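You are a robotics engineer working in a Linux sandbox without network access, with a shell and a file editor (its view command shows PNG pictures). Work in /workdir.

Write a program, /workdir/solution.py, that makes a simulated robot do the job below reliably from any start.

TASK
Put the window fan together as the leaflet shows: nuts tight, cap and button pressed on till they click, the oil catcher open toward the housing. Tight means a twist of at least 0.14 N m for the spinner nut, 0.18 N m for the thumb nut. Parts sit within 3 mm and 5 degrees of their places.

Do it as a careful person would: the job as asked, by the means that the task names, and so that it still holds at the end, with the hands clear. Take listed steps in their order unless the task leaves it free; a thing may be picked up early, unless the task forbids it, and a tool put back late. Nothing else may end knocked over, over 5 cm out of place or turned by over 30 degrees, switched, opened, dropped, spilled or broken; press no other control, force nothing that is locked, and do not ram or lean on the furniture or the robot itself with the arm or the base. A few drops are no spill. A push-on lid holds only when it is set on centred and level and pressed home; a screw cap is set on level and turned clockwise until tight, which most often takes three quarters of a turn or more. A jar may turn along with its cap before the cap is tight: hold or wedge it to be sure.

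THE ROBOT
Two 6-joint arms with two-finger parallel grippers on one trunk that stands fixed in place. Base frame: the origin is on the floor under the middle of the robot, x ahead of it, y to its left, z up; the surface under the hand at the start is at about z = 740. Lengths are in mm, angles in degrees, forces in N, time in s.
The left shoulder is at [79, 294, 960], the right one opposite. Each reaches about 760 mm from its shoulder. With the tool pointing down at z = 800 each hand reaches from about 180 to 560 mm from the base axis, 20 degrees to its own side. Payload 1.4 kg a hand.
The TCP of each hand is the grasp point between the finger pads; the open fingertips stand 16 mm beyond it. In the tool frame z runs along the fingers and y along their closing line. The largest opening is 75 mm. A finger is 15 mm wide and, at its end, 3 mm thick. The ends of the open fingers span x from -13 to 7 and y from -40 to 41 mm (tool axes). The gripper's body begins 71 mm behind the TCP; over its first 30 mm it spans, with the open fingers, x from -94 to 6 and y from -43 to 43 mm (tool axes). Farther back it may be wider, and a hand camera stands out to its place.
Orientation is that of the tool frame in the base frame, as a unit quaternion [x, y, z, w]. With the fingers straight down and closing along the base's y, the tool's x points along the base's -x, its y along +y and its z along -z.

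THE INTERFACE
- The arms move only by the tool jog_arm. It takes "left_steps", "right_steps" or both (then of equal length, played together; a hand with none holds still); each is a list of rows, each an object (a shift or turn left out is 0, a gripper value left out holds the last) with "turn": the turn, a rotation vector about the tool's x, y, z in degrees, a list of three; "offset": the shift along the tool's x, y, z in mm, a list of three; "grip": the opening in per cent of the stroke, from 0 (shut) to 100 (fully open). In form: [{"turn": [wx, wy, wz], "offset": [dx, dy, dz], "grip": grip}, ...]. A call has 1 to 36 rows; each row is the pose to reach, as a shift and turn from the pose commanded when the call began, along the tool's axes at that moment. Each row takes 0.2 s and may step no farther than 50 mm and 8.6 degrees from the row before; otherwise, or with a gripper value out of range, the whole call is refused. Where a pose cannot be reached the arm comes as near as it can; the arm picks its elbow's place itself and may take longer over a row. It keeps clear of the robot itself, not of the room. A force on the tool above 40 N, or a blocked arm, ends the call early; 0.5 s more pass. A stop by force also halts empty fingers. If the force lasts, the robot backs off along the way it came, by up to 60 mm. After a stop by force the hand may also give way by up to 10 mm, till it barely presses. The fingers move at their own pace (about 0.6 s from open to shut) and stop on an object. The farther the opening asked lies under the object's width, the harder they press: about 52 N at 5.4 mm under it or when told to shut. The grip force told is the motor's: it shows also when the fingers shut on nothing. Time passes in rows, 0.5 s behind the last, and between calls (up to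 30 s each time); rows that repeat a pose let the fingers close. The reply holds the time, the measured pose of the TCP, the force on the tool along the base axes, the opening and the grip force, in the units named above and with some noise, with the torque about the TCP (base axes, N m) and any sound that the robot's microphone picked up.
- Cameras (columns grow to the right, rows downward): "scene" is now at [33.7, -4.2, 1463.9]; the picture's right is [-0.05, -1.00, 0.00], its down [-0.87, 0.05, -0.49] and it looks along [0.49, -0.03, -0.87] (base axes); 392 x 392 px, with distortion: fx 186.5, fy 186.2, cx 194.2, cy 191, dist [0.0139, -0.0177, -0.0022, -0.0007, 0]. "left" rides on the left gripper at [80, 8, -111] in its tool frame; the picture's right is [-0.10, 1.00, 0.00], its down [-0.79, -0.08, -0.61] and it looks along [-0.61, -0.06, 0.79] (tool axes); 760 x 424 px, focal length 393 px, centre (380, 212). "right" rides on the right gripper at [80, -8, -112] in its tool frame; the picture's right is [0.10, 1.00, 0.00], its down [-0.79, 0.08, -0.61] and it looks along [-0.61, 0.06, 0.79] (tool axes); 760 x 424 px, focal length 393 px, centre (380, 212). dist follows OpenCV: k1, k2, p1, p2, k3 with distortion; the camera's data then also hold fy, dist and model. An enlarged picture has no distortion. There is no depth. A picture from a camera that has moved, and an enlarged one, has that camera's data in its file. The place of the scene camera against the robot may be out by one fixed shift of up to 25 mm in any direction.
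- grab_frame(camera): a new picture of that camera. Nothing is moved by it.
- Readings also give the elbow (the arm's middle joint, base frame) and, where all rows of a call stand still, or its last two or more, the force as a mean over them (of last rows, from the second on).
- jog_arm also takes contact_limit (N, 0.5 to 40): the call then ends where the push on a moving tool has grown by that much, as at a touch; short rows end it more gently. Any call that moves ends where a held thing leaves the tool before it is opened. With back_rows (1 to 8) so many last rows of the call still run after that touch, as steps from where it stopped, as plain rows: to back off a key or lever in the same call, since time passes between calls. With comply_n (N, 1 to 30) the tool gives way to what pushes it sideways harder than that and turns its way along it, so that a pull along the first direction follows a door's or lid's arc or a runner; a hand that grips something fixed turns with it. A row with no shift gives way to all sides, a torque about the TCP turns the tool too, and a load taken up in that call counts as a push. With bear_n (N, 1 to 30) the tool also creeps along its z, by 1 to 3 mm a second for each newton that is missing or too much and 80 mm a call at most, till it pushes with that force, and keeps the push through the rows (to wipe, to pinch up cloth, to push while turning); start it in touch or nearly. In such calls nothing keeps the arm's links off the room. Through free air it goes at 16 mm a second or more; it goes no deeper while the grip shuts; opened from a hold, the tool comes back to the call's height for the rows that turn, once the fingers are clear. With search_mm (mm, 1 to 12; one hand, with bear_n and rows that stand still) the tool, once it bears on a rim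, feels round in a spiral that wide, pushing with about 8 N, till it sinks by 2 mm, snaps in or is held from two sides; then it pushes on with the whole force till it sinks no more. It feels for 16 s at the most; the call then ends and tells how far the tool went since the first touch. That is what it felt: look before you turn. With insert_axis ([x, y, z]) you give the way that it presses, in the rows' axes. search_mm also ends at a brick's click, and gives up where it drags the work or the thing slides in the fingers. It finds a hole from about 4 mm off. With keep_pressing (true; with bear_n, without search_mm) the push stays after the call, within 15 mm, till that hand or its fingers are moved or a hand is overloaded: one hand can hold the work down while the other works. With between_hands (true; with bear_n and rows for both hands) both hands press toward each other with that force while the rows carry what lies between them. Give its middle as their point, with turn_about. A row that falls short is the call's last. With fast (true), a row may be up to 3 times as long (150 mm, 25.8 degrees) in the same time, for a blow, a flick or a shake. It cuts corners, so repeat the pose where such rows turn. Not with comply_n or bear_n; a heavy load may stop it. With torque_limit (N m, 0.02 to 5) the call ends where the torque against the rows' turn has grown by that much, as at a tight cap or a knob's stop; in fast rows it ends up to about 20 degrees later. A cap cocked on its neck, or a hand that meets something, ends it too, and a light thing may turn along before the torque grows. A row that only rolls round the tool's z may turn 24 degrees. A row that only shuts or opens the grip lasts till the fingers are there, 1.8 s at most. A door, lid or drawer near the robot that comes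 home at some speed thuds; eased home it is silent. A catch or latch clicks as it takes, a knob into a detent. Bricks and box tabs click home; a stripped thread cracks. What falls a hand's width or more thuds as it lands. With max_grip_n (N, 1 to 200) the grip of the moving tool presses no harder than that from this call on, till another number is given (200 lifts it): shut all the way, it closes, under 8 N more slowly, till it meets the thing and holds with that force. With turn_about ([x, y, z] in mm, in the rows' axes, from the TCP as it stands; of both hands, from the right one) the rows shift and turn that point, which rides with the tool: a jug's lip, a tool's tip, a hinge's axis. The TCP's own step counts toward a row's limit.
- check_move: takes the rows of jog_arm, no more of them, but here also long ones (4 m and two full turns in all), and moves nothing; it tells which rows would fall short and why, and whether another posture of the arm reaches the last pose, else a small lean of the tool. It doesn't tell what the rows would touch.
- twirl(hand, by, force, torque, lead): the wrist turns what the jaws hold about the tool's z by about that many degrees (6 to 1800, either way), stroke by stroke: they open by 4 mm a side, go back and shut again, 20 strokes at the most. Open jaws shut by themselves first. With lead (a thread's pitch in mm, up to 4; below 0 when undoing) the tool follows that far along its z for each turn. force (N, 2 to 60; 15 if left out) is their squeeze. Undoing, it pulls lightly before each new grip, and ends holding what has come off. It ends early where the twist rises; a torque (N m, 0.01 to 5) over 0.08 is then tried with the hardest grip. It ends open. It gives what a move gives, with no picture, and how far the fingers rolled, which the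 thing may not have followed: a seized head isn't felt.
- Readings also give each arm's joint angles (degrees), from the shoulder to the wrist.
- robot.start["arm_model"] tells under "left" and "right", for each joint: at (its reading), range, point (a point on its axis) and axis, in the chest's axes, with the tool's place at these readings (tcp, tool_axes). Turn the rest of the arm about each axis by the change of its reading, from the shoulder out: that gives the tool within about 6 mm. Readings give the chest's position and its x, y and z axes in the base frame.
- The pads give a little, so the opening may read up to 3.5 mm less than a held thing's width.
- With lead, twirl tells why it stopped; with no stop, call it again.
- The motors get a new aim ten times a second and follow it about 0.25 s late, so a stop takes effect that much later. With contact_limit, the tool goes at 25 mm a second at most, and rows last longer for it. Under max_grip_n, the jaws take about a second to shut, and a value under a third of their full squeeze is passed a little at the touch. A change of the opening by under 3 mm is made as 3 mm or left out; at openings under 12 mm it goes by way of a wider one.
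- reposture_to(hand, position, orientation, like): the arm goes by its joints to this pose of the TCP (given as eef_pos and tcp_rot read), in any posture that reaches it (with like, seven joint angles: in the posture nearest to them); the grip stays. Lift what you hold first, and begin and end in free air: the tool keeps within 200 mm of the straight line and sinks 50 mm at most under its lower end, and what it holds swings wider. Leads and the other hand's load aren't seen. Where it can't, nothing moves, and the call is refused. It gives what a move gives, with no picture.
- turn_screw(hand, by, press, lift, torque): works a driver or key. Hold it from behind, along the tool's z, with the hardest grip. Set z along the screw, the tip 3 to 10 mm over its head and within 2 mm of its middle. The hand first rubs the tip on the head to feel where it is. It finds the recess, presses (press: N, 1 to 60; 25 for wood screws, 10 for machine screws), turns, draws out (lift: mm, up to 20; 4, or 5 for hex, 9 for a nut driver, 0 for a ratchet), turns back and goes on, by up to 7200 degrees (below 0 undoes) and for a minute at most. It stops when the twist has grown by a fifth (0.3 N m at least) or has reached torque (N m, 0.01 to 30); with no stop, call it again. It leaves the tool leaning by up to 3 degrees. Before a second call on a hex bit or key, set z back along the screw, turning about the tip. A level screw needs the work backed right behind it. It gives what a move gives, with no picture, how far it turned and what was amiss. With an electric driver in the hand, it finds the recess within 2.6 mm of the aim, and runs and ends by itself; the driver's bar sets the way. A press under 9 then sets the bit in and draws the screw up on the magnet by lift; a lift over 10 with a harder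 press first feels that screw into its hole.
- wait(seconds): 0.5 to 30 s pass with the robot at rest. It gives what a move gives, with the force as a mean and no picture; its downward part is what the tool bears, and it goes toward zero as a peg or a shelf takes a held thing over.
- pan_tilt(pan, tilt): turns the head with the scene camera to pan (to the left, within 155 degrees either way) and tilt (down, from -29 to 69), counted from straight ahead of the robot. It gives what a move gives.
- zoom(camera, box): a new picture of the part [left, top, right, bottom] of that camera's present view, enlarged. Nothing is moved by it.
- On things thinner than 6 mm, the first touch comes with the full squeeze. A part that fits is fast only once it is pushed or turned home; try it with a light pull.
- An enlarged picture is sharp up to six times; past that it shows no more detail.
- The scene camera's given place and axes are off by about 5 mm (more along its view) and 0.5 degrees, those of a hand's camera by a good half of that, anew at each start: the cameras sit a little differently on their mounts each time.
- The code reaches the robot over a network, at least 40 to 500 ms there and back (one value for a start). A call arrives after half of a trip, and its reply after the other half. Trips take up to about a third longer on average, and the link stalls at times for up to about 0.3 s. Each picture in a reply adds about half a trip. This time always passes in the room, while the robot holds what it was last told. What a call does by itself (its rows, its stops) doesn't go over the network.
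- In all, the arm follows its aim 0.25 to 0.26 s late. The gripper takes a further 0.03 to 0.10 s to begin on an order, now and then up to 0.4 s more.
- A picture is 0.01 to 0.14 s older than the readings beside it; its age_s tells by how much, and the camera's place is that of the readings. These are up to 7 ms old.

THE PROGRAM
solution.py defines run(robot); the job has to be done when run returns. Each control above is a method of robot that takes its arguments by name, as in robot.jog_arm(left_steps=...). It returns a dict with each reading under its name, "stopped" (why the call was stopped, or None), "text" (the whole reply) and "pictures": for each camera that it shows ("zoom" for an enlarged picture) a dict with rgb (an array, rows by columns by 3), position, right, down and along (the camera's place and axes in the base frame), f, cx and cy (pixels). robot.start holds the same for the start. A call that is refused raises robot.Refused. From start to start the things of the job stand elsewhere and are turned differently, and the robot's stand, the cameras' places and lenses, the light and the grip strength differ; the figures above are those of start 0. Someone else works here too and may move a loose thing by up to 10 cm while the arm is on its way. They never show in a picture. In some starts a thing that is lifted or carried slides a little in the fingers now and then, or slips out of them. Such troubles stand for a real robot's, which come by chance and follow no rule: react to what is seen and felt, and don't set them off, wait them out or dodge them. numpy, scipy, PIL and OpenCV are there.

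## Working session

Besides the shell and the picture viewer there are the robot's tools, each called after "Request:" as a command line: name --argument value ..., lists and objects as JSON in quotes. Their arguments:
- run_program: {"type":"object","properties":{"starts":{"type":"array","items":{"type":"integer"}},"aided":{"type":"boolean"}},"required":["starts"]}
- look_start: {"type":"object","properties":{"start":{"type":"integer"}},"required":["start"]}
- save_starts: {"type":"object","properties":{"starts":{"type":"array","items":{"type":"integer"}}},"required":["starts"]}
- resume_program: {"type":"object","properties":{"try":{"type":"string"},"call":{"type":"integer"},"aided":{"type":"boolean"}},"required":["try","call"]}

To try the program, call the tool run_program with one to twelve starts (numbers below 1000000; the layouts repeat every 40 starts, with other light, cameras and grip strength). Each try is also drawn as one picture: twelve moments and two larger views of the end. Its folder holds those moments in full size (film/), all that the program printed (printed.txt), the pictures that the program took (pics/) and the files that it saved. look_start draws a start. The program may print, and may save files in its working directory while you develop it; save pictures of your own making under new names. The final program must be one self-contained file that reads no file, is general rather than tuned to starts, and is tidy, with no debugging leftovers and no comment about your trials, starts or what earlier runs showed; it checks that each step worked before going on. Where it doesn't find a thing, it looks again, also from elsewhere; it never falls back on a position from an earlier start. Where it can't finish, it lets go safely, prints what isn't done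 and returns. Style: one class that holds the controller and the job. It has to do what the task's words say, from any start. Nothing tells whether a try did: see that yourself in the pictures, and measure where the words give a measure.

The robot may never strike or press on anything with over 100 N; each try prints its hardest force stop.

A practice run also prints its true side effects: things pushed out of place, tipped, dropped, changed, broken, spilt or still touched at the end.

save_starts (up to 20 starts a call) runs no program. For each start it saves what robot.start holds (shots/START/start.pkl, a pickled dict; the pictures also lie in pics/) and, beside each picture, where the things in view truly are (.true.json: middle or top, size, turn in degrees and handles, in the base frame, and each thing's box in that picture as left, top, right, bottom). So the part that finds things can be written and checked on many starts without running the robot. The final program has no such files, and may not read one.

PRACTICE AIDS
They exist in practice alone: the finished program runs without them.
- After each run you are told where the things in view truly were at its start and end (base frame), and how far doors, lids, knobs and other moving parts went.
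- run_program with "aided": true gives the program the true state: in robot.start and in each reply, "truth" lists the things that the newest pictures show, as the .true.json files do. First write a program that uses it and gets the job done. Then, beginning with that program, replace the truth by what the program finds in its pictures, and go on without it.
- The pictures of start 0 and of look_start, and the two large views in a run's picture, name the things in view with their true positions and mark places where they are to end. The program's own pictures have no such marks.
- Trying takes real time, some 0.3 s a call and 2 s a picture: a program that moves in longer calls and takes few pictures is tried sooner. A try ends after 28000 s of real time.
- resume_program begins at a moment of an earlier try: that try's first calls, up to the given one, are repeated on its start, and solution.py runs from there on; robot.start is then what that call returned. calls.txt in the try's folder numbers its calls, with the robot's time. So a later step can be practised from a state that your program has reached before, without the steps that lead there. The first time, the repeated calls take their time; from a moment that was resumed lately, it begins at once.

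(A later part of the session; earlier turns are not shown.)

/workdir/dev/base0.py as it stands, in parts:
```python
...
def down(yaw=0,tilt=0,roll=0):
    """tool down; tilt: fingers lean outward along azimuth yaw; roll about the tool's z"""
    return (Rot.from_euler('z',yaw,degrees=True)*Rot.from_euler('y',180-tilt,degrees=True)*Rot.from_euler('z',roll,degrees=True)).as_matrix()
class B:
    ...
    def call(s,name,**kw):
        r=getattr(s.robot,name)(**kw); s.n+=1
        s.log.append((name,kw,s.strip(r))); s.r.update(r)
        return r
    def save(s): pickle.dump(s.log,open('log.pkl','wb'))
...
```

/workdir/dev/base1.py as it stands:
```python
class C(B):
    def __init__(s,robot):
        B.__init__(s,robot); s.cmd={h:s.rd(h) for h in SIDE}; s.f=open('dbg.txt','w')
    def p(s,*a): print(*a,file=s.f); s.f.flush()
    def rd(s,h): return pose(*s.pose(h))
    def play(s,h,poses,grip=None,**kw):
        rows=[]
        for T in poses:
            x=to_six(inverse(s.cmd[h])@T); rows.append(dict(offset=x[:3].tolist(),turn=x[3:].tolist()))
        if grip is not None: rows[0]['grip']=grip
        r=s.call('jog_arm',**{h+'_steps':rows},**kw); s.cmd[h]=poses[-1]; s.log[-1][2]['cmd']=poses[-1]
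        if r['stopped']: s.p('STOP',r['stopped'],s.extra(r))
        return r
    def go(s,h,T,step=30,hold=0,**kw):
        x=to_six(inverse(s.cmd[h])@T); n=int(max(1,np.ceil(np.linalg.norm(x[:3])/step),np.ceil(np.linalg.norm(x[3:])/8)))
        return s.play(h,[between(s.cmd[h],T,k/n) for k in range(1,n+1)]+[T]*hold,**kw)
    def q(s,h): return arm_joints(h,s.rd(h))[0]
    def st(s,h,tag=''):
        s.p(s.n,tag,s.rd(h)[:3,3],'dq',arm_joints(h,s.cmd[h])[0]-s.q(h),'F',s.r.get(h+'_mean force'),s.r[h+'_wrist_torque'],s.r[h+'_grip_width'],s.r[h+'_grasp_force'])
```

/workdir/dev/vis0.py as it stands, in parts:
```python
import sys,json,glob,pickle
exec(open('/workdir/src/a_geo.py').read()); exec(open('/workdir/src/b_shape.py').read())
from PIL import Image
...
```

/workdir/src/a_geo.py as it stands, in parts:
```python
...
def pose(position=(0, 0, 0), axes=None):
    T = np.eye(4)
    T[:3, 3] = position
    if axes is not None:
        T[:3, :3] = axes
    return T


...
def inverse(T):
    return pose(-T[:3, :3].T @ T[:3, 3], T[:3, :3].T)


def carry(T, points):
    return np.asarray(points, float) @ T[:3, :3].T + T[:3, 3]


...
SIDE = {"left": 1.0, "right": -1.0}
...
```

```bash
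cd /workdir; cat tools/h1.py tools/p1.py tools/f2.py; cat dev/e5.py; cat tools/mont.py
```

```text
exec(open('/workdir/dev/vis0.py').read())
D=dict(w=105,h=62,ro=2.5,bore=82,rb=1,floor=6,mr=30,mz=22,mro=1.5,sr=4,sz=82,px=84,pr=9,pz=101,tr=3,tz=119,bx0=13,bx1=57,by=-147,bz=30,bro=2.5,ox0=-71,ox1=-11,oy=-138,oz=28,ot=2.5,pinx=35,piny=-128,pinr=3,pinz=40,sp=26,sw=11.5,slz=8,s0=0,s1=66,s2=50)
def make(d):
    d=type('D',(),d); s=Shape(4.0)
    s.box((-d.w,-d.w,0),(d.w,d.w,d.h),d.ro,foot=0.3)
    s.solids[0].hollow=hull(np.r_[rim_points(d.bore+.5,d.floor,48),rim_points(d.bore+.5,200,48)],.5)
    s.lathe([(100,d.h),(d.bore,d.h,d.rb),(d.bore,d.floor,0,.2),(0,d.floor)],solid=False)
    s.lathe([(d.mr,d.slz),(d.mr,d.mz,d.mro),(0,d.mz)])
    s.lathe([(d.sr,d.mz),(d.sr,d.sz,0.5),(0,d.sz)])
    for k in (1,-1):
        s.lathe([(d.pr,d.h),(d.pr,d.pz,1),(0,d.pz)],(k*d.px,-k*d.px))
        s.lathe([(d.tr,d.pz),(d.tr,d.tz,.5),(0,d.tz)],(k*d.px,-k*d.px))
    s.box((d.bx0,d.by,0),(d.bx1,-100,d.bz),d.bro,foot=.3)
    s.box((d.ox0,d.oy,0),(d.ox1,-100,d.oz),0.5,hollow=((d.ox0+d.ot,d.oy+d.ot,3),(d.ox1-d.ot,-90,60)),foot=.3)
    s.lathe([(d.pinr,d.bz),(d.pinr,d.pinz,.5),(0,d.pinz)],(d.pinx,d.piny))
    for k in (-2,-1,0,1,2):
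        L=(77,d.s1,d.s2)[abs(k)]
        for e in (-1,1):
            s.line((-L+3,d.s0+k*d.sp+e*d.sw,d.slz),(L-3,d.s0+k*d.sp+e*d.sw,d.slz),weight=1 if k*e==2 else 0.3)
            if k: s.line((e*L,k*26-9,d.slz),(e*L,k*26+9,d.slz))
    return s
D.update(s1=70,s2=48,slz=7,pz=99,tz=116)
exec(open('/workdir/dev/vis0.py').read())
cal={'left':([-0.07,.24,.35,.94,-.92,-1.85],[4.97,-2.13,-6.06,.12,-1.1,0],[-2.12,-2.91,-3.25,.31,-.26,-.21]),'right':([.27,-.5,.67,-1.39,1.19,-1.97],[-1.83,2.29,-5.33,0,-.75,.03],[0]*6)}
def truecam(h,v):
    q=arm_joints(h,v.T@inverse(MOUNT[h]))[0]
    return about(arm_base(h),from_six(cal[h][1]))@arm_frames(h,q+cal[h][0]+[0,.3,.2,0,0,0])[-1]@MOUNT[h]@from_six(cal[h][2])
Z=sorted(glob.glob('runs/007_start0/pics/*zoom.png')); P3='runs/003_start0/pics/'
def lat(f,sp=1.0,bore=None):
    def make(d):
        d=type('D',(),d); s=Shape(sp)
        for p in f(d): s.lathe(p,bore=bore)
        return s
    return make
def guard(d):
    d=type('D',(),d); s=Shape(2.0)
    s.lathe([(0,0),(d.R,0,0,.5),(d.R,d.h),(d.Ri,d.h),(d.Ri,0)]); s.lathe([(d.hr,d.h),(d.hr,d.hz-d.hc),(d.hr-d.hc,d.hz),(0,d.hz)]); s.lathe([(d.pr,d.hz),(d.pr,d.pz,.7),(0,d.pz)])
    for k in (1,-1): s.lathe([(0,d.l0),(d.lr,d.l0),(d.lr,d.l1),(d.lc,d.l1),(d.lh,d.l1-(d.lc-d.lh)),(d.lh,d.l0),(9,d.l0)],(k*d.px,-k*d.px),bore=(d.lh,0))
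    for a in range(0,360,45):
        for k in (1,-1): s.line(*carry(turn(z=a),[(22,k*d.sw,d.h),(86,k*d.sw,d.h)]),weight=.4)
    return s
def oil(d):
    d=type('D',(),d); s=Shape(1.5); s.box((-25,-d.y,0),(25,d.y,26),d.r,hollow=((-d.i,-d.j,3),(d.i,d.j,40))); return s
jobs={
'spin':('right',Z[12:15],(364,-190,740,0),dict(a=14.,r1=15.2,r2=13.5,r3=10,z3=25),lat(lambda d:[[(0,0),(15.8,0),(15.8,d.a),(d.r1,d.a+.5),(d.r2,21),(d.r3,d.z3),(5,26,0,0),(0,26)]])),
'btn':('right',Z[15:18],(493,-197,750,0),dict(r0=12.,a=18.,r=10.2),lat(lambda d:[[(0,0),(12.2,0),(d.r0,d.a),(d.r,20),(0,20)]])),
'tn':('right',Z[18:21],(414,-296,750,0),dict(h=16.,c=4.,b=3.),lat(lambda d:[[(0,0),(13.2,0),(13.2,d.h),(d.c,d.h),(d.b,d.h-d.c+d.b),(d.b,0)]],bore=(3,-1))),
'cap':('right',Z[21:24],(342,-347,740,0),dict(h=11.),lat(lambda d:[[(0,0),(17,0),(17,d.h,.5),(8,12.6,0,0),(0,13)]])),
'sp':('left',Z[30:33],(263,256,740,0),dict(h=12.,c=5.7,b=4.5),lat(lambda d:[[(0,0),(11,0),(11,d.h),(d.c,d.h),(d.b,d.h-d.c+d.b),(d.b,0)]],bore=(5.5,-1))),
'wsh':('left',Z[39:42],(674,135,758,0),dict(h=5.,c=5.7,b=4.5),lat(lambda d:[[(0,0),(13,0),(13,d.h),(d.c,d.h),(d.b,d.h-d.c+d.b),(d.b,0)]],bore=(5.5,-1))),
'whl':('left',Z[36:39],(477,181,750,0),dict(r=18.,c=5.,b=4.),lat(lambda d:[[(d.r,14),(d.r,30),(d.c,30),(d.b,30-d.c+d.b),(d.b,0)]],bore=(5,-1))),
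'oil':('left',Z[33:35]+[P3+'036_left.png'],(353,356,740,-93),dict(y=25.,r=2.,i=22.,j=22.),oil),
'grd':('right',Z[24:30]+[P3+'020_right.png',P3+'022_right.png',P3+'012_zoom.png'],(589,-365,750,95),dict(R=92.,Ri=88.,h=39.,hr=18.,hz=53.,hc=2.,pr=3.,pz=60.,l0=36.,l1=39.,lr=13.,lc=5.,lh=4.,px=83.,sw=2.),guard),
'ring':('left',[P3+'043_left.png',P3+'041_left.png',P3+'010_zoom.png'],(681,306,750,0),dict(ro=80.,ri=76.,f0=36.,f1=40.,ru=80.),lat(lambda d:[[(d.ri,30),(d.ri,0),(d.ro,0),(d.ro,d.f0)],[(80,d.f0),(89,d.f0),(89,d.f1),(80,d.f1)],[(d.ru,d.f1),(d.ru,52),(d.ri,52),(d.ri,40)]],3,bore=(76.5,-1)))}
ims=[]; H=pose((567,-35,740))@turn(z=-84)@shift(y=21); SC=H@inverse(H@from_six([-0.67,-4.83,-16.65,-0.37,0.88,-0.71]))
for nm,(h,fs,p,D,make) in jobs.items():
    if len(sys.argv)>1 and nm not in sys.argv: continue
    S=make(D); vs=[View(f) for f in fs]; Ts=[]
    for v in vs:
        v.prep(); T=inverse(SC@v.T if v.T[2,3]>1300 else truecam(h,v))@pose(p[:3])@turn(z=p[3]); v.anchor=(T,(1.5,1.5,1.5,.3,.3,.3) if v.T[2,3]<1300 else (8,8,8,1,1,1))
        T=coarse(v,S,T,30) if nm not in('grd','ring') else T; Ts.append(register(v,S,T,(16,10,6))[0])
    print(nm,end=' '); import io,contextlib
    with contextlib.redirect_stdout(io.StringIO()): bundle(vs,Ts,make,D,list(D),3,12); bundle(vs,Ts,make,D,list(D),3,6)
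    bundle(vs,Ts,make,D,list(D),1,4); print('    ',*[to_six(inverse(v.anchor[0])@T)[:3].round(1) for v,T in zip(vs,Ts)])
    for i in {'grd':(1,4,8),'ring':(2,)}.get(nm,(1,)):
        w=vs[i].rgb.shape[1]; ims.append(cv2.resize(draw(vs[i],[(make(D),Ts[i])],1.2,(168,0,592,424) if w>400 else None),(380,380),interpolation=cv2.INTER_AREA))
while len(ims)%5: ims.append(ims[0]*0)
Image.fromarray(np.vstack([np.hstack(ims[k:k+5]) for k in range(0,len(ims),5)])).save('tmp/a.png')
exec(open('/workdir/dev/vis0.py').read())
MOUNT={'left':from_six([80.043, 7.837, -111.769, -28.408, -31.356, 91.723]),'right':from_six([79.978, -7.769, -111.949, -30.552, -27.691, 81.102])}
D=dict(t0=2.6,t1=7.6,z1=-11,t2=20.,b0=-4.5,b1=-11,b2=-20,b3=-30,b4=-41,t3=20.,x1=6.3,x2=6.3,y1=0.,y4=0.)
def make(d):
    d=type('D',(),d); s=Shape(2.0); e=unit([.6,0,-.8])
    for k in (1,-1):
        f=lambda x,y,z:(x,k*(37.5+y),z)
        line=[f(d.x2,d.t2 if k>0 else d.t3,-45),f(d.x1,d.t1,d.z1),f(6.3,d.t0,15.7),f(6.3,0,15.7),f(d.b0,0,15.7),f(d.b1,d.y1,8),f(d.b2,d.y1*.7+d.y4*.3,-3),f(d.b3,d.y1*.35+d.y4*.65,-17),f(d.b4,d.y4,-31)]
        for i,(a,b) in enumerate(zip(line,line[1:])): s.line(a,b,e,e,weight=3 if i==2 else 1)
    return s
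views=[];Ts=[];Ms=[];S=make(D)
for st in range(20):
    r=pickle.load(open(f'shots/{st}/start.pkl','rb'))
    for h in SIDE:
        v=View(f'shots/{st}/pics/000_{h}.png'); v.rgb=r['pictures'][h]['rgb']; v.prep()
        M=inverse(pose(r[h+'_eef_pos'],Rotation.from_quat(r[h+'_tcp_rot']).as_matrix()))@v.T
        v.anchor=(inverse(MOUNT[h]),(3,3,3,.2,.2,.2))
        T,_,q=register(v,S,inverse(MOUNT[h]),(30,20,12,6,3),(3,3,3,.3,.3,.3))
        if q>.5: views.append(v);Ts.append(T);Ms.append(MOUNT[h])
        else: print('bad',st,h,q)
bundle(views,Ts,make,D,list(D),4)
E=np.array([to_six(inverse(T)@inverse(M)) for T,M in zip(Ts,Ms)]); print(E.mean(0),E.std(0))
#(to_six(inverse(Ms[k])@inverse(Ts[k])))
def run(robot):
    b=C(robot); tr={}
    for t in robot.start['truth']: tr[t['name']]=np.array(t['centre'])
    MOUNT={'left':from_six([80.043, 7.837, -111.769, -28.408, -31.356, 91.723]),'right':from_six([79.978, -7.769, -111.949, -30.552, -27.691, 81.102])}
    H=pose((567,-35,740))@turn(z=-84)@shift(y=21)
    tr['shaft']=carry(H,[0,0,65]); tr['stud']=carry(H,[83,-83,103]); tr['pin']=carry(H,[35,-129,33]); tr['pocket']=carry(H,[-40,-120,20]); tr['hub']=tr['fan guard']+[0,0,22]; tr['lug']=carry(pose(tr['fan guard'])@turn(z=95),[-83,83,8])
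    b.go('left',pose([200,470,1000],down(40)))
    for h,names in (('right',[('shaft',45),('stud',32),('pin',35),('pocket',50),('spinner nut',32),('speed button',30),('thumb nut',30),('guard cap',32),('lug',35),('hub',35)]),('left',[('brass spacer',27),('oil catcher',50),('fan wheel',45),('red washer',30)])):
        for nm,rad in names:
            c=tr[nm]; az=heading(c-arm_base(h))
            for daz,up,back in ((0,75,-15),(35,45,35),(-35,45,35)):
                for tilt in range(0,60,5):
                    T=pose(c+[0,0,up]-back*carry(turn(z=az+daz),[1,0,0])-tilt*1.2*carry(turn(z=az+daz),[1,0,0]),down(az+daz,tilt)); T[2,3]=max(T[2,3],885 if nm in('shaft','stud','pin','pocket','speed button') else 845 if nm in ('lug','hub','red washer') else 800)
                    if arm_joints(h,T)[1]>8: break
                b.go(h,T,hold=2); q=carry(inverse(b.rd(h)@MOUNT[h]),c); u,v=q[:2]/q[2]*393+[380,212]; r=rad/q[2]*393
                try: b.call('zoom',camera=h,box=[u-r,max(v-r,0),u+r,v+r]); b.p(nm,[u,v,r],b.r['text'],b.r['pictures']['zoom']['rgb'].shape)
                except robot.Refused as e: b.p(nm,e)
        b.go(h,shift(z=100)@b.cmd[h]); b.go(h,pose([200,470*SIDE[h],1000],down(40*SIDE[h])))
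    b.save()
import sys
from PIL import Image
# mont.py out cols scale files...
out,cols,sc=sys.argv[1],int(sys.argv[2]),float(sys.argv[3])
ims=[Image.open(f).convert('RGB') for f in sys.argv[4:]]
ims=[i.resize((int(i.width*sc),int(i.height*sc)),Image.LANCZOS) for i in ims]
w=max(i.width for i in ims);h=max(i.height for i in ims)
rows=(len(ims)+cols-1)//cols
M=Image.new('RGB',(w*cols,h*rows))
for k,i in enumerate(ims): M.paste(i,((k%cols)*w,(k//cols)*h))
M.save(out)
```

View /workdir/start0/pics/000_scene.png

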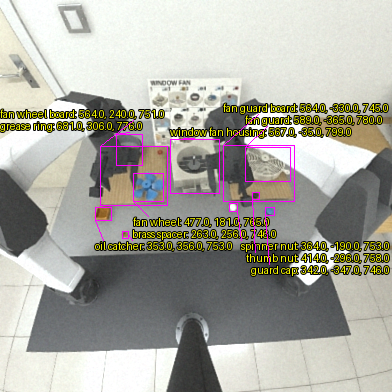

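```bash
cd /workdir; cat tools/k2.py; cat tools/lay.py; ls runs runs/003_start0/pics | head -80; python tools/mont.py tmp/a.png 5 0.5 $(ls runs/007_start0/pics/*zoom.png | awk 'NR%3==2')
```

```text
exec(open('/workdir/dev/vis0.py').read())
from scipy.optimize import least_squares
data=pickle.load(open('tmp/k1.pkl','rb'))
def grav(h,q):
    F=arm_frames(h,q)
    ms=[(1,1.24,(0,0,130)),(2,.85,(-54,0,120)),(3,.46,(0,0,55)),(4,.35,(0,0,10)),(5,.6,(0,0,75))]
    return np.array([sum(np.cross(carry(F[k],c)-F[j][:3,3],[0,0,-9.81e-3*m])@F[j][:3,JOINT_AXES[j]] for k,m,c in ms if k>=j) for j in range(6)])
for (run,h),(M,rows) in data.items():
    Q=np.array([arm_joints(h,T)[0] for T,o in rows]); G=np.array([grav(h,q) for q in Q])
    dirs=np.array([np.sign(Q[i]-arm_joints(h,between(rows[i-1][0],rows[i][0],.93))[0]) for i in range(len(Q))]); dirs[0]=0
    def errs(x):
        E=[]
        for (T,o),q,g,dr in zip(rows,Q,G,dirs):
            Tt=T@inverse(arm_frames(h,q)[-1])@arm_frames(h,q+x[:6]+x[6:12]*g+x[18:24]*dr+x[24:30]*np.tanh(g/.1)+x[30:36]*(q-Q.mean(0))/100)[-1]
            E.append(to_six(inverse(o[3])@inverse(Tt@M@from_six(x[12:18]))@about(arm_base(h),from_six(x[36:42]))@o[2]@pose((x[42],x[43],0))@turn(z=x[44])))
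        return np.array(E)
    Ls=[np.linalg.cholesky(o[4]/8).T for T,o in rows]
    print(run,h)
    for name,use in [('off+dir+base',[0,2,3,6]),('+sag',[0,1,2,3,6]),('+gb',[0,1,2,3,4,6]),('+scale',[0,1,2,3,4,5,6])]:
        idx=np.r_[np.concatenate([np.arange(6)+6*u for u in use]),42,43,44]; sg=np.r_[[3]*6,[2]*6,5,5,5,.4,.4,.4,[1]*18,10,10,10,.5,.5,.01,.3,.3,.3][idx]
        def full(y): x=np.zeros(45); x[idx]=y; return x
        r=least_squares(lambda y:np.r_[np.concatenate([L@e for L,e in zip(Ls,errs(full(y)))]),y/sg],np.zeros(len(idx)),max_nfev=5)
        x=full(r.x); print('  ',name,'chi',np.sqrt(np.mean(r.fun**2)).round(2),errs(x).std(0))
        if name in('+sag',): print(x[:42].reshape(7,6)[use])
import json,sys,glob
ab={'window fan housing':'H','brass spacer':'sp','grease ring':'ring','fan wheel':'whl','red washer':'wsh','fan guard':'grd','oil catcher':'oil','spinner nut':'spin','thumb nut':'tn','guard cap':'cap','speed button':'btn','fan wheel board':'WB','fan guard board':'GB'}
sizes={}
for s in range(20):
    T={}
    for c in ['scene','left','right']:
        for t in json.load(open(f'shots/{s}/pics/000_{c}.true.json'))['things']:
            T[(t['name'],tuple(t['centre']))]=t
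    print(s,' '.join(f"{ab.get(t['name'],t['name'])}({t['centre'][0]:.0f},{t['centre'][1]:.0f},{t['centre'][2]:.0f}|{t['yaw']:.0f}{'/%d'%t['tilt'] if t['tilt'] else ''})" for t in T.values()))
    for t in T.values(): sizes.setdefault(t['name'],{}).setdefault(tuple(t['size']),[]).append(s)
for k,v in sizes.items(): print(k,v)
runs:
002_start0
003_start0
004_start0
004_start1
004_start2
005_start0
006_start0
007_start0

runs/003_start0/pics:
000_left.json
000_left.png
000_right.json
000_right.png
000_scene.json
000_scene.png
006_scene.json
006_scene.png
007_zoom.json
007_zoom.png
008_zoom.json
008_zoom.png
009_zoom.json
009_zoom.png
010_zoom.json
010_zoom.png
011_zoom.json
011_zoom.png
012_zoom.json
012_zoom.png
013_zoom.json
013_zoom.png
015_right.json
015_right.png
018_right.json
018_right.png
020_right.json
020_right.png
022_right.json
022_right.png
025_right.json
025_right.png
027_right.json
027_right.png
029_right.json
029_right.png
032_right.json
032_right.png
034_left.json
034_left.png
036_left.json
036_left.png
039_left.json
039_left.png
041_left.json
041_left.png
043_left.json
043_left.png
```

View /workdir/tmp/a.png

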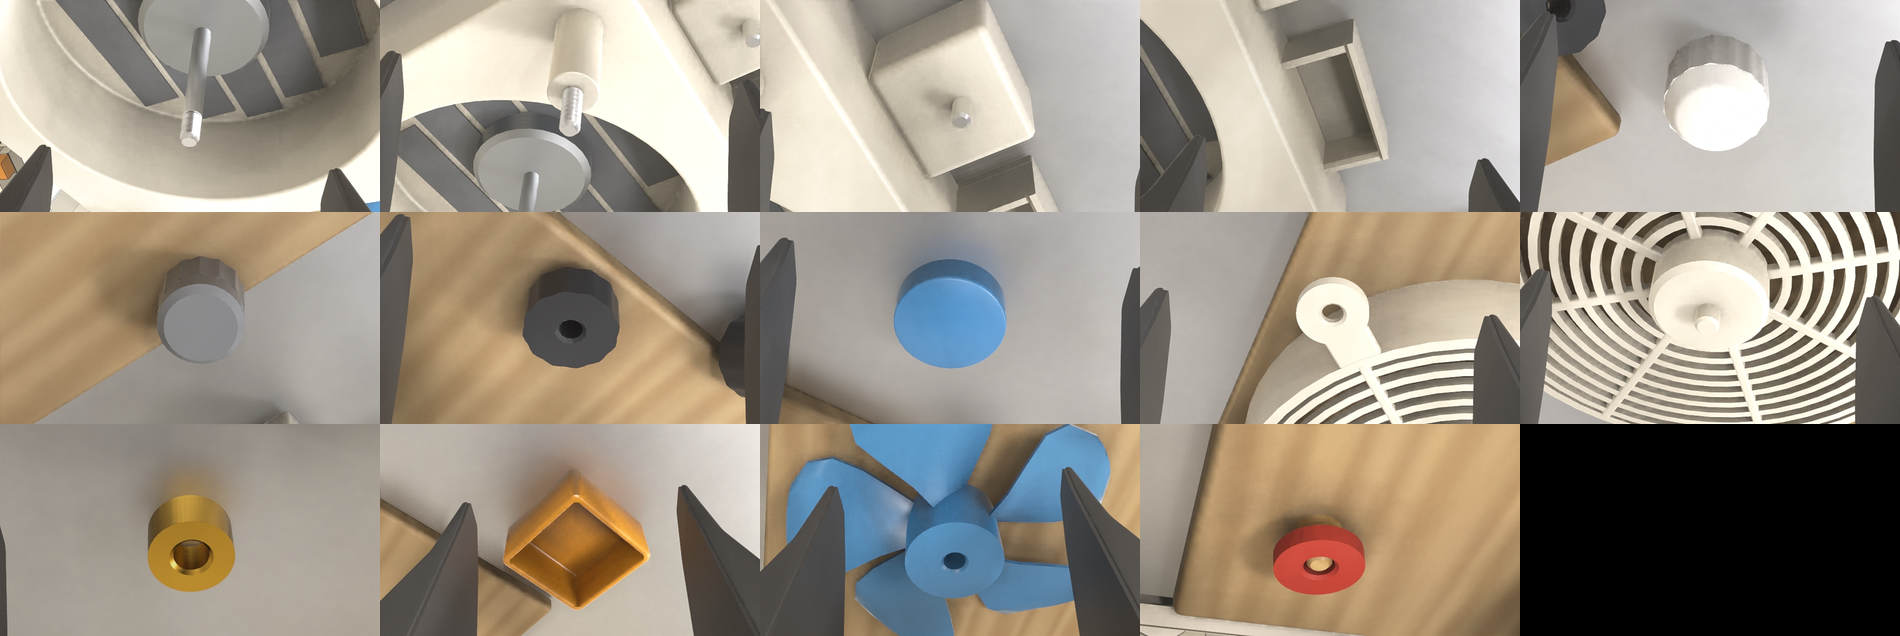

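```bash
cd /workdir; P=runs/003_start0/pics; python tools/mont.py tmp/a.png 4 1.15 $P/007_zoom.png $P/008_zoom.png $P/009_zoom.png $P/010_zoom.png $P/011_zoom.png $P/012_zoom.png $P/013_zoom.png $P/006_scene.png; python tools/lay.py | head -20
```

```text
0 H(567,-35,799|-84) sp(263,256,746|-143) ring(681,306,776|-109) whl(477,181,765|-90) wsh(674,135,760|-90) grd(589,-365,780|95) oil(353,356,753|-93/90) spin(364,-190,753|22) tn(390,-240,752|-101/46) tn(414,-296,758|109) cap(342,-347,746|89) btn(493,-197,760|70) WB(564,240,751|-90) GB(564,-330,745|-90)
1 H(544,-95,799|-90) sp(313,276,746|-175) ring(678,275,776|-90) whl(428,133,765|-54) wsh(680,89,760|-89) grd(633,-357,780|-89) oil(484,318,775|-35) spin(408,-236,759|111/31) tn(482,-264,758|-125) tn(398,-412,753|-82/90) cap(483,-409,756|-155) btn(374,-506,750|176) GB(578,-378,745|-89)
2 H(550,39,799|-87) sp(518,224,756|-169) ring(638,456,776|-172) whl(376,306,762|110/7) wsh(674,235,760|-90) grd(618,-357,780|133) oil(476,481,775|-20) spin(493,-117,763|-136) tn(390,-125,752|-80/47) tn(345,-186,748|-69) cap(392,-243,754|69/27) btn(370,-368,750|129) red lacquer tray(434,-685,749|-90) GB(564,-230,745|-90) WB(564,340,751|-90)
3 H(558,-53,799|-88) sp(312,348,746|73) ring(673,355,774|-74/6) whl(350,189,759|159/6) wsh(674,133,760|-90) grd(621,-313,780|-90) oil(515,179,775|99) spin(412,-204,763|-12) tn(340,-243,748|-1) tn(467,-400,758|31) cap(356,-450,746|-122) btn(451,-278,760|-70) WB(563,237,751|-90) GB(566,-333,745|-90)
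4 H(563,-4,799|-86) sp(422,413,756|-54) ring(630,439,775|15/7) whl(495,197,765|93) wsh(674,185,760|-90) grd(608,-306,780|92) oil(365,222,765|63) spin(425,-158,763|-178) tn(342,-303,748|-79) tn(468,-201,758|-90) cap(422,-385,756|-176) btn(371,-182,750|-1) GB(564,-280,745|-90) WB(564,290,751|-90) red lacquer tray(434,-735,749|-90)
5 H(568,-130,799|-91) sp(277,51,746|39) ring(694,208,776|165) whl(444,89,765|0) wsh(674,35,760|-90) grd(619,-410,780|-90) oil(414,265,775|45) spin(481,-280,759|-103/30) tn(353,-441,748|89) tn(514,-554,758|-75) cap(447,-393,756|-60) btn(359,-324,750|-90) GB(564,-430,745|-90) WB(564,140,751|-90)
6 H(553,12,799|-87) sp(413,404,756|-31) ring(661,381,776|-132) whl(421,233,765|160) grd(636,-337,780|-178) oil(494,391,775|-89) spin(405,-286,763|31) tn(371,-153,748|70) tn(342,-369,748|32) cap(490,-286,756|130) btn(340,-213,750|-170) red lacquer tray(434,-735,749|-90) GB(568,-263,745|-89) WB(560,307,751|-89)
7 H(550,-77,799|87) sp(274,183,746|14) ring(629,230,776|-90) whl(477,131,765|-90) wsh(674,85,760|-90) grd(619,-360,780|-90) oil(365,56,765|-167) spin(409,-230,759|-11/29) tn(493,-442,758|1) tn(375,-444,753|-86/90) cap(323,-351,746|66) btn(493,-383,760|150) GB(564,-380,745|-90) WB(564,190,751|-90)
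8 H(648,-34,799|-88) sp(523,365,756|77) ring(771,343,776|140) whl(444,207,759|-141/5) wsh(776,155,760|-90) grd(723,-290,780|-90) oil(469,358,765|-129) spin(482,-314,753|-68) tn(455,-231,748|90) tn(450,-399,748|102) cap(546,-459,753|-23/25) btn(575,-229,760|170)
9 H(553,-158,799|-95) sp(511,61,756|-61) ring(669,215,776|172) whl(363,64,761|-84/6) wsh(674,35,760|-90) grd(619,-410,780|-90) oil(354,204,753|-75/90) spin(483,-395,763|-146) tn(418,-580,752|35/42) tn(381,-286,748|156) cap(324,-319,746|177) btn(357,-454,750|-11) WB(564,140,751|-90) GB(564,-430,745|-90)
10 H(541,-154,799|88) sp(477,194,756|64) ring(735,187,775|179/7) whl(477,81,765|-90) wsh(674,35,760|-90) grd(660,-506,780|16) oil(355,54,765|34) spin(454,-444,763|-174) tn(378,-353,748|-12) tn(360,-301,748|2) cap(417,-576,754|-4/30) btn(352,-496,750|151) WB(564,140,751|-90)
11 H(602,-100,799|-90) ring(750,256,776|21) whl(418,196,761|-30/6) wsh(724,85,760|-90) grd(669,-360,780|-90) oil(420,336,765|72) spin(390,-287,753|88) tn(406,-497,748|64) tn(498,-321,758|150) cap(409,-380,746|104) btn(534,-259,760|174) WB(614,190,751|-90) GB(614,-380,745|-90)
12 H(544,-95,799|-90) sp(315,286,746|21) ring(656,266,776|117) whl(412,139,765|142) grd(658,-463,780|81) oil(438,330,775|-25) spin(366,-322,753|86) tn(358,-274,748|102) tn(510,-397,758|171) cap(427,-524,753|-111/25) btn(450,-262,760|84) GB(579,-369,745|-88)
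13 H(544,-95,799|-90) sp(410,288,756|-80) ring(659,316,775|162/7) whl(415,123,765|33) wsh(674,85,760|-90) grd(637,-455,780|-1) oil(497,374,753|-9/90) spin(505,-440,763|111) tn(377,-277,748|-54) tn(451,-229,752|-152/41) cap(401,-498,756|140) btn(348,-435,750|142) WB(564,190,751|-90) GB(564,-380,745|-90)
14 H(551,5,799|-91) sp(358,149,746|81) ring(703,364,775|82/7) whl(484,301,765|178) wsh(673,183,760|-89) grd(625,-263,780|-89) oil(354,276,765|95) spin(438,-232,763|94) tn(495,-266,758|29) tn(360,-155,748|155) cap(465,-424,756|-108) btn(422,-336,760|-98) WB(561,286,751|-89) GB(570,-284,745|-89) red lacquer tray(434,-735,749|-90)
15 H(594,-95,799|-90) sp(353,147,746|-49) ring(716,237,776|-175) whl(477,110,765|82) wsh(724,85,760|-90) grd(717,-465,779|-87/6) oil(549,275,775|-90) spin(429,-474,753|-130) tn(408,-330,748|-145) tn(416,-262,748|71) cap(503,-488,756|-146) btn(564,-219,752|178/90) WB(614,190,751|-90)
16 H(554,47,799|-92) sp(248,306,746|-86) ring(727,370,776|-171) whl(394,271,764|172/8) wsh(680,214,760|-89) grd(686,-304,780|8) oil(493,441,775|38) spin(493,-307,763|5) tn(354,-226,748|129) tn(464,-362,758|-134) cap(363,-163,746|83) btn(486,-183,760|-109) red lacquer tray(434,-685,749|-90) GB(575,-252,745|-89) WB(569,318,751|-89)
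17 H(566,-36,799|-98) sp(244,132,746|-115) ring(680,373,773|96/6) whl(448,208,765|3) wsh(674,138,760|-90) grd(620,-307,780|-90) oil(447,401,771|47/15) spin(363,-208,753|-117) tn(408,-453,758|-44) tn(382,-396,748|131) cap(443,-255,756|81) btn(375,-331,752|92/89) WB(564,243,751|-90) GB(565,-327,745|-90) red lacquer tray(434,-785,749|-90)
18 H(565,-67,799|-89) sp(306,116,746|62) ring(686,263,776|-84) whl(459,144,765|-88) wsh(657,105,760|-88) grd(646,-450,780|132) oil(398,323,775|-2) spin(480,-244,763|99) tn(455,-347,758|167) tn(408,-391,758|48) cap(471,-465,756|118) btn(353,-272,750|-60) GB(564,-364,745|-88) WB(543,206,751|-88)
19 H(664,48,799|-94) sp(387,388,746|-145) ring(715,361,776|-89) whl(565,260,765|-89) wsh(762,217,760|-89) grd(699,-201,780|97) oil(513,388,775|107) spin(474,-317,753|-103) tn(526,-311,758|-147) tn(547,-379,758|-87) cap(439,-133,746|-119) btn(449,-210,750|170) red lacquer tray(534,-685,749|-90)
```

View /workdir/tmp/a.png

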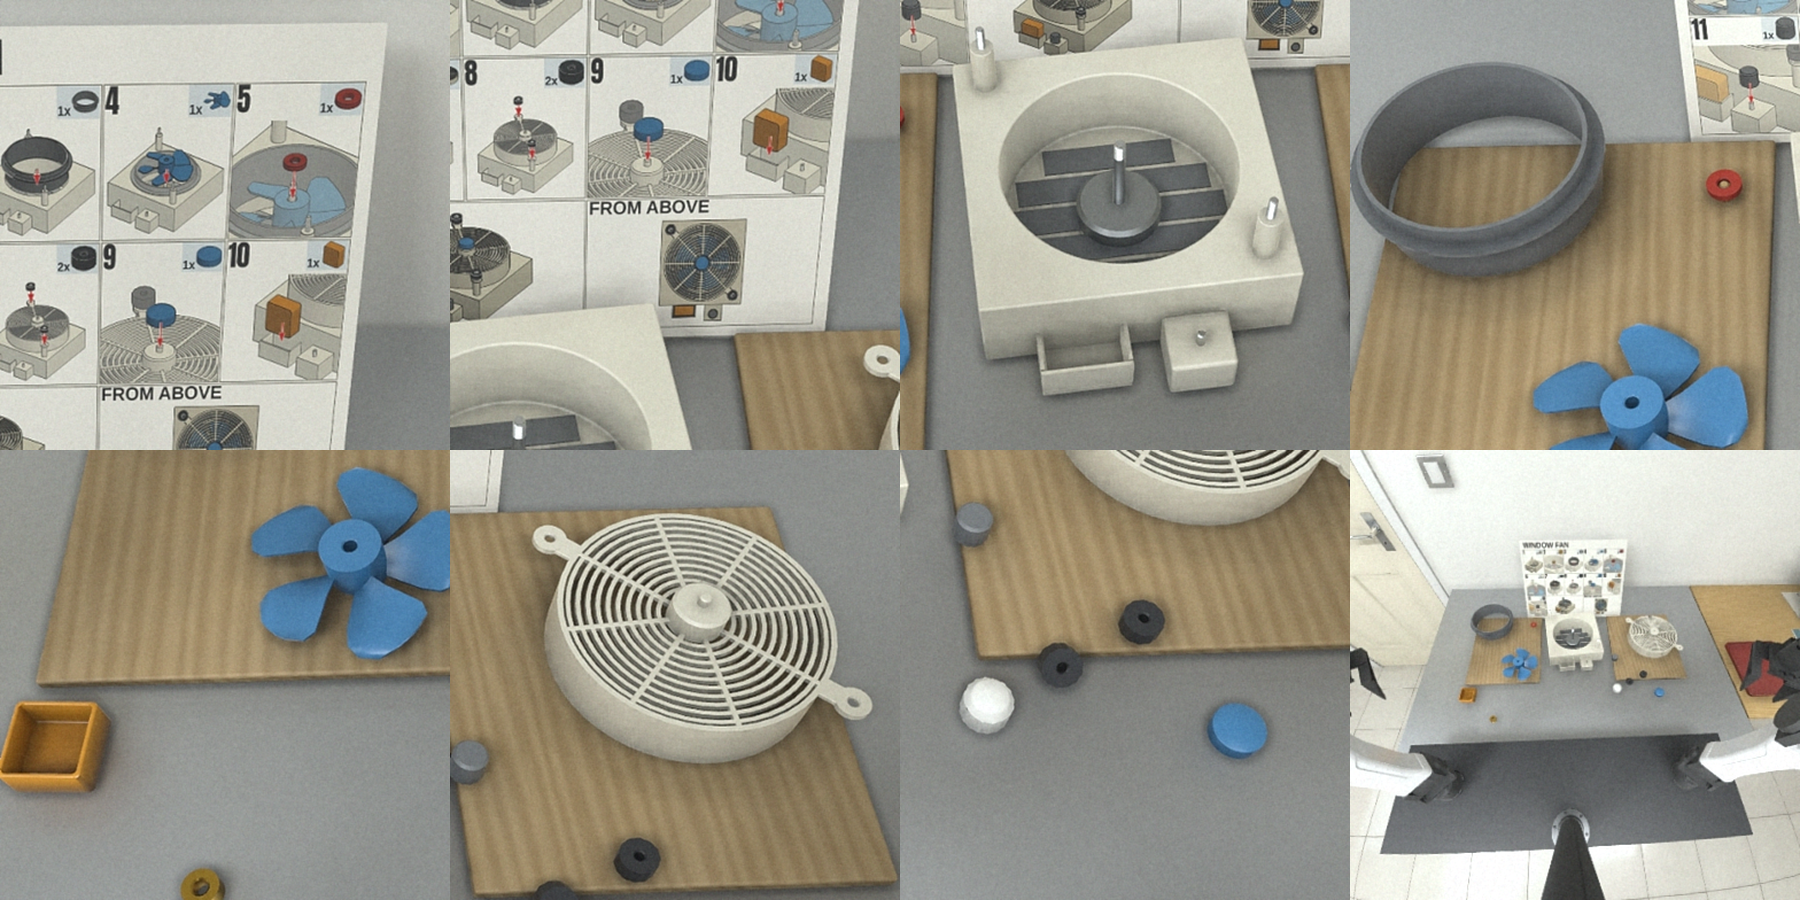

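```bash
cd /workdir; P=runs/003_start0/pics; cat $P/006_scene.json; echo; cat $P/009_zoom.json; echo; ls runs/007_start0; f=$(ls runs/007_start0/pics/*zoom.json | head -1); cat $f; echo; head -c 900 runs/007_start0/dbg.txt; echo; head -5 runs/007_start0/calls.txt; python - <<'E'
import pickle
L=pickle.load(open('/workdir/runs/007_start0/log.pkl','rb'))
print(L[1][2]['text']); print(L[0][2]['pictures']['scene'].keys())
E
```

```text
{"position": [33.8, -4.2, 1463.9], "right": [-0.053, -0.9986, 0.0], "down": [-0.8707, 0.0462, -0.4896], "along": [0.4889, -0.0259, -0.8719], "f": 186.5, "cx": 194.2, "cy": 191.0, "fy": 186.2, "dist": [0.0139, -0.0177, -0.0022, -0.0007, 0], "model": "radial", "age_s": 0.021}
{"position": [33.7, -4.2, 1463.9], "right": [-0.053, -0.9986, 0.0], "down": [-0.8707, 0.0462, -0.4896], "along": [0.4889, -0.026, -0.8719], "f": 1108.8, "cx": 191.0, "cy": 332.4, "age_s": 0.046}
calls.txt
dbg.txt
film
film.png
log.pkl
pics
printed.txt
solution.py
{"position": [458.4, -104.5, 948.5], "right": [-0.5154, 0.8553, -0.0525], "down": [0.3008, 0.238, 0.9236], "along": [0.8025, 0.4603, -0.3799], "f": 1125.2, "cx": 366.7, "cy": 606.9, "age_s": 0.022}
shaft [np.float64(384.65461171924403), np.float64(55.77720751902058), np.float64(92.36790460366184)] 2.86 times; it has an f, cx and cy of its own (424, 760, 3)
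shaft [np.float64(378.69464929745027), np.float64(124.84095526746268), np.float64(75.99676028390755)] 2.79 times; it has an f, cx and cy of its own (424, 760, 3)
shaft [np.float64(375.47910601409933), np.float64(124.4516717438484), np.float64(76.10090305919658)] 2.79 times; it has an f, cx and cy of its own (424, 760, 3)
stud [np.float64(383.8148194763152), np.float64(91.52803316318276), np.float64(69.05174230887273)] 3.07 times; it has an f, cx and cy of its own (424, 760, 3)
stud [np.float64(378.4828509618193), np.float64(185.04701510826632), np.float64(62.59479018724688)] 3.39 times; it has an f, cx and cy of its own (424, 760, 3)
stud [np.float64(370.9071240325412), np.float64(200.67704637955404), np.float64(64.21845662528388
1 2.8 s jog_arm
2 6.0 s jog_arm
3 6.1 s zoom
4 8.2 s jog_arm
5 8.4 s zoom
t: 2.8
left_eef_pos: [198.7, 471.3, 999.1]
left_tcp_rot: [-0.343, 0.939, 0.005, 0.004]
left_contact_force: [0.0, -1.4, -0.5]
left_wrist_torque: [0.02, 0.03, 0.05]
left_grip_width: 75.0
left_grasp_force: 0.0
left_joint angles: [-49.0, -2.3, 0.0, 102.4, 79.3, 90.3, -8.9]
left_elbow: [66.0, 307.0, 1223.9]
right_eef_pos: [310.6, -121.2, 983.9]
right_tcp_rot: [-0.002, 1.0, 0.007, 0.003]
right_contact_force: [-0.2, -0.4, -0.8]
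right_wrist_torque: [-0.02, 0.0, 0.0]
right_grip_width: 75.0
right_grasp_force: 0.0
right_joint angles: [31.0, 15.4, 0.0, 86.1, 77.8, 89.5, 30.8]
right_elbow: [136.9, -253.0, 1214.1]
left joints allow a turn about the tool's z of: [110.0, -130.0]
chest position: [-0.1, 0.1, 960.0]
chest axes: [[1.0, 0.0001, 0.0], [-0.0001, 1.0, 0.0], [0.0, 0.0, 1.0]]
head pan, tilt: [-3.0, 60.7]
dict_keys(['position', 'right', 'down', 'along', 'f', 'cx', 'cy', 'fy', 'dist', 'model', 'age_s'])
```

```bash
cd /workdir; mkdir -p old; cp src/*.py old/; sed -i 's#/workdir/src/#/workdir/old/#g' dev/vis0.py
cat > dev/e6.py <<'E'
def run(robot):
    b=C(robot)
    for h in SIDE: b.go(h,pose([170,490*SIDE[h],1000],down(60*SIDE[h])))
    b.call('pan_tilt',pan=0,tilt=60)
    r=b.call('grab_frame',camera='scene'); p=r['pictures']['scene']; tr=r['truth']
    T=pose(p['position'],np.array([p['right'],p['down'],p['along']]).T)
    def z(c,k):
        q=carry(inverse(T),c); r=196/k; u,v=np.clip(q[:2]/q[2]*p['f']+[p['cx'],p['cy']],r,392-r)
        b.call('zoom',camera='scene',box=[u-r,v-r,u+r,v+r])
    for x,ys in ((330,(-440,-150,150,440)),(660,(-420,0,420))):
        for y in ys: z((x,y,750),720/p['f'])
    for t in tr:
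        if t['name'].split()[-1] in ('housing','spacer','ring','wheel','washer','guard','catcher','nut','cap','button'):
            z(t['centre'],min(6,1100/p['f']) if 'housing' in t['name'] else 6); b.log[-1][2]['name']=t['name']; b.log[-1][2]['t0']=t
    b.save()
E
cat old/a_geo.py dev/base0.py dev/base1.py dev/e6.py > solution.py
```

```text
(no output)
```

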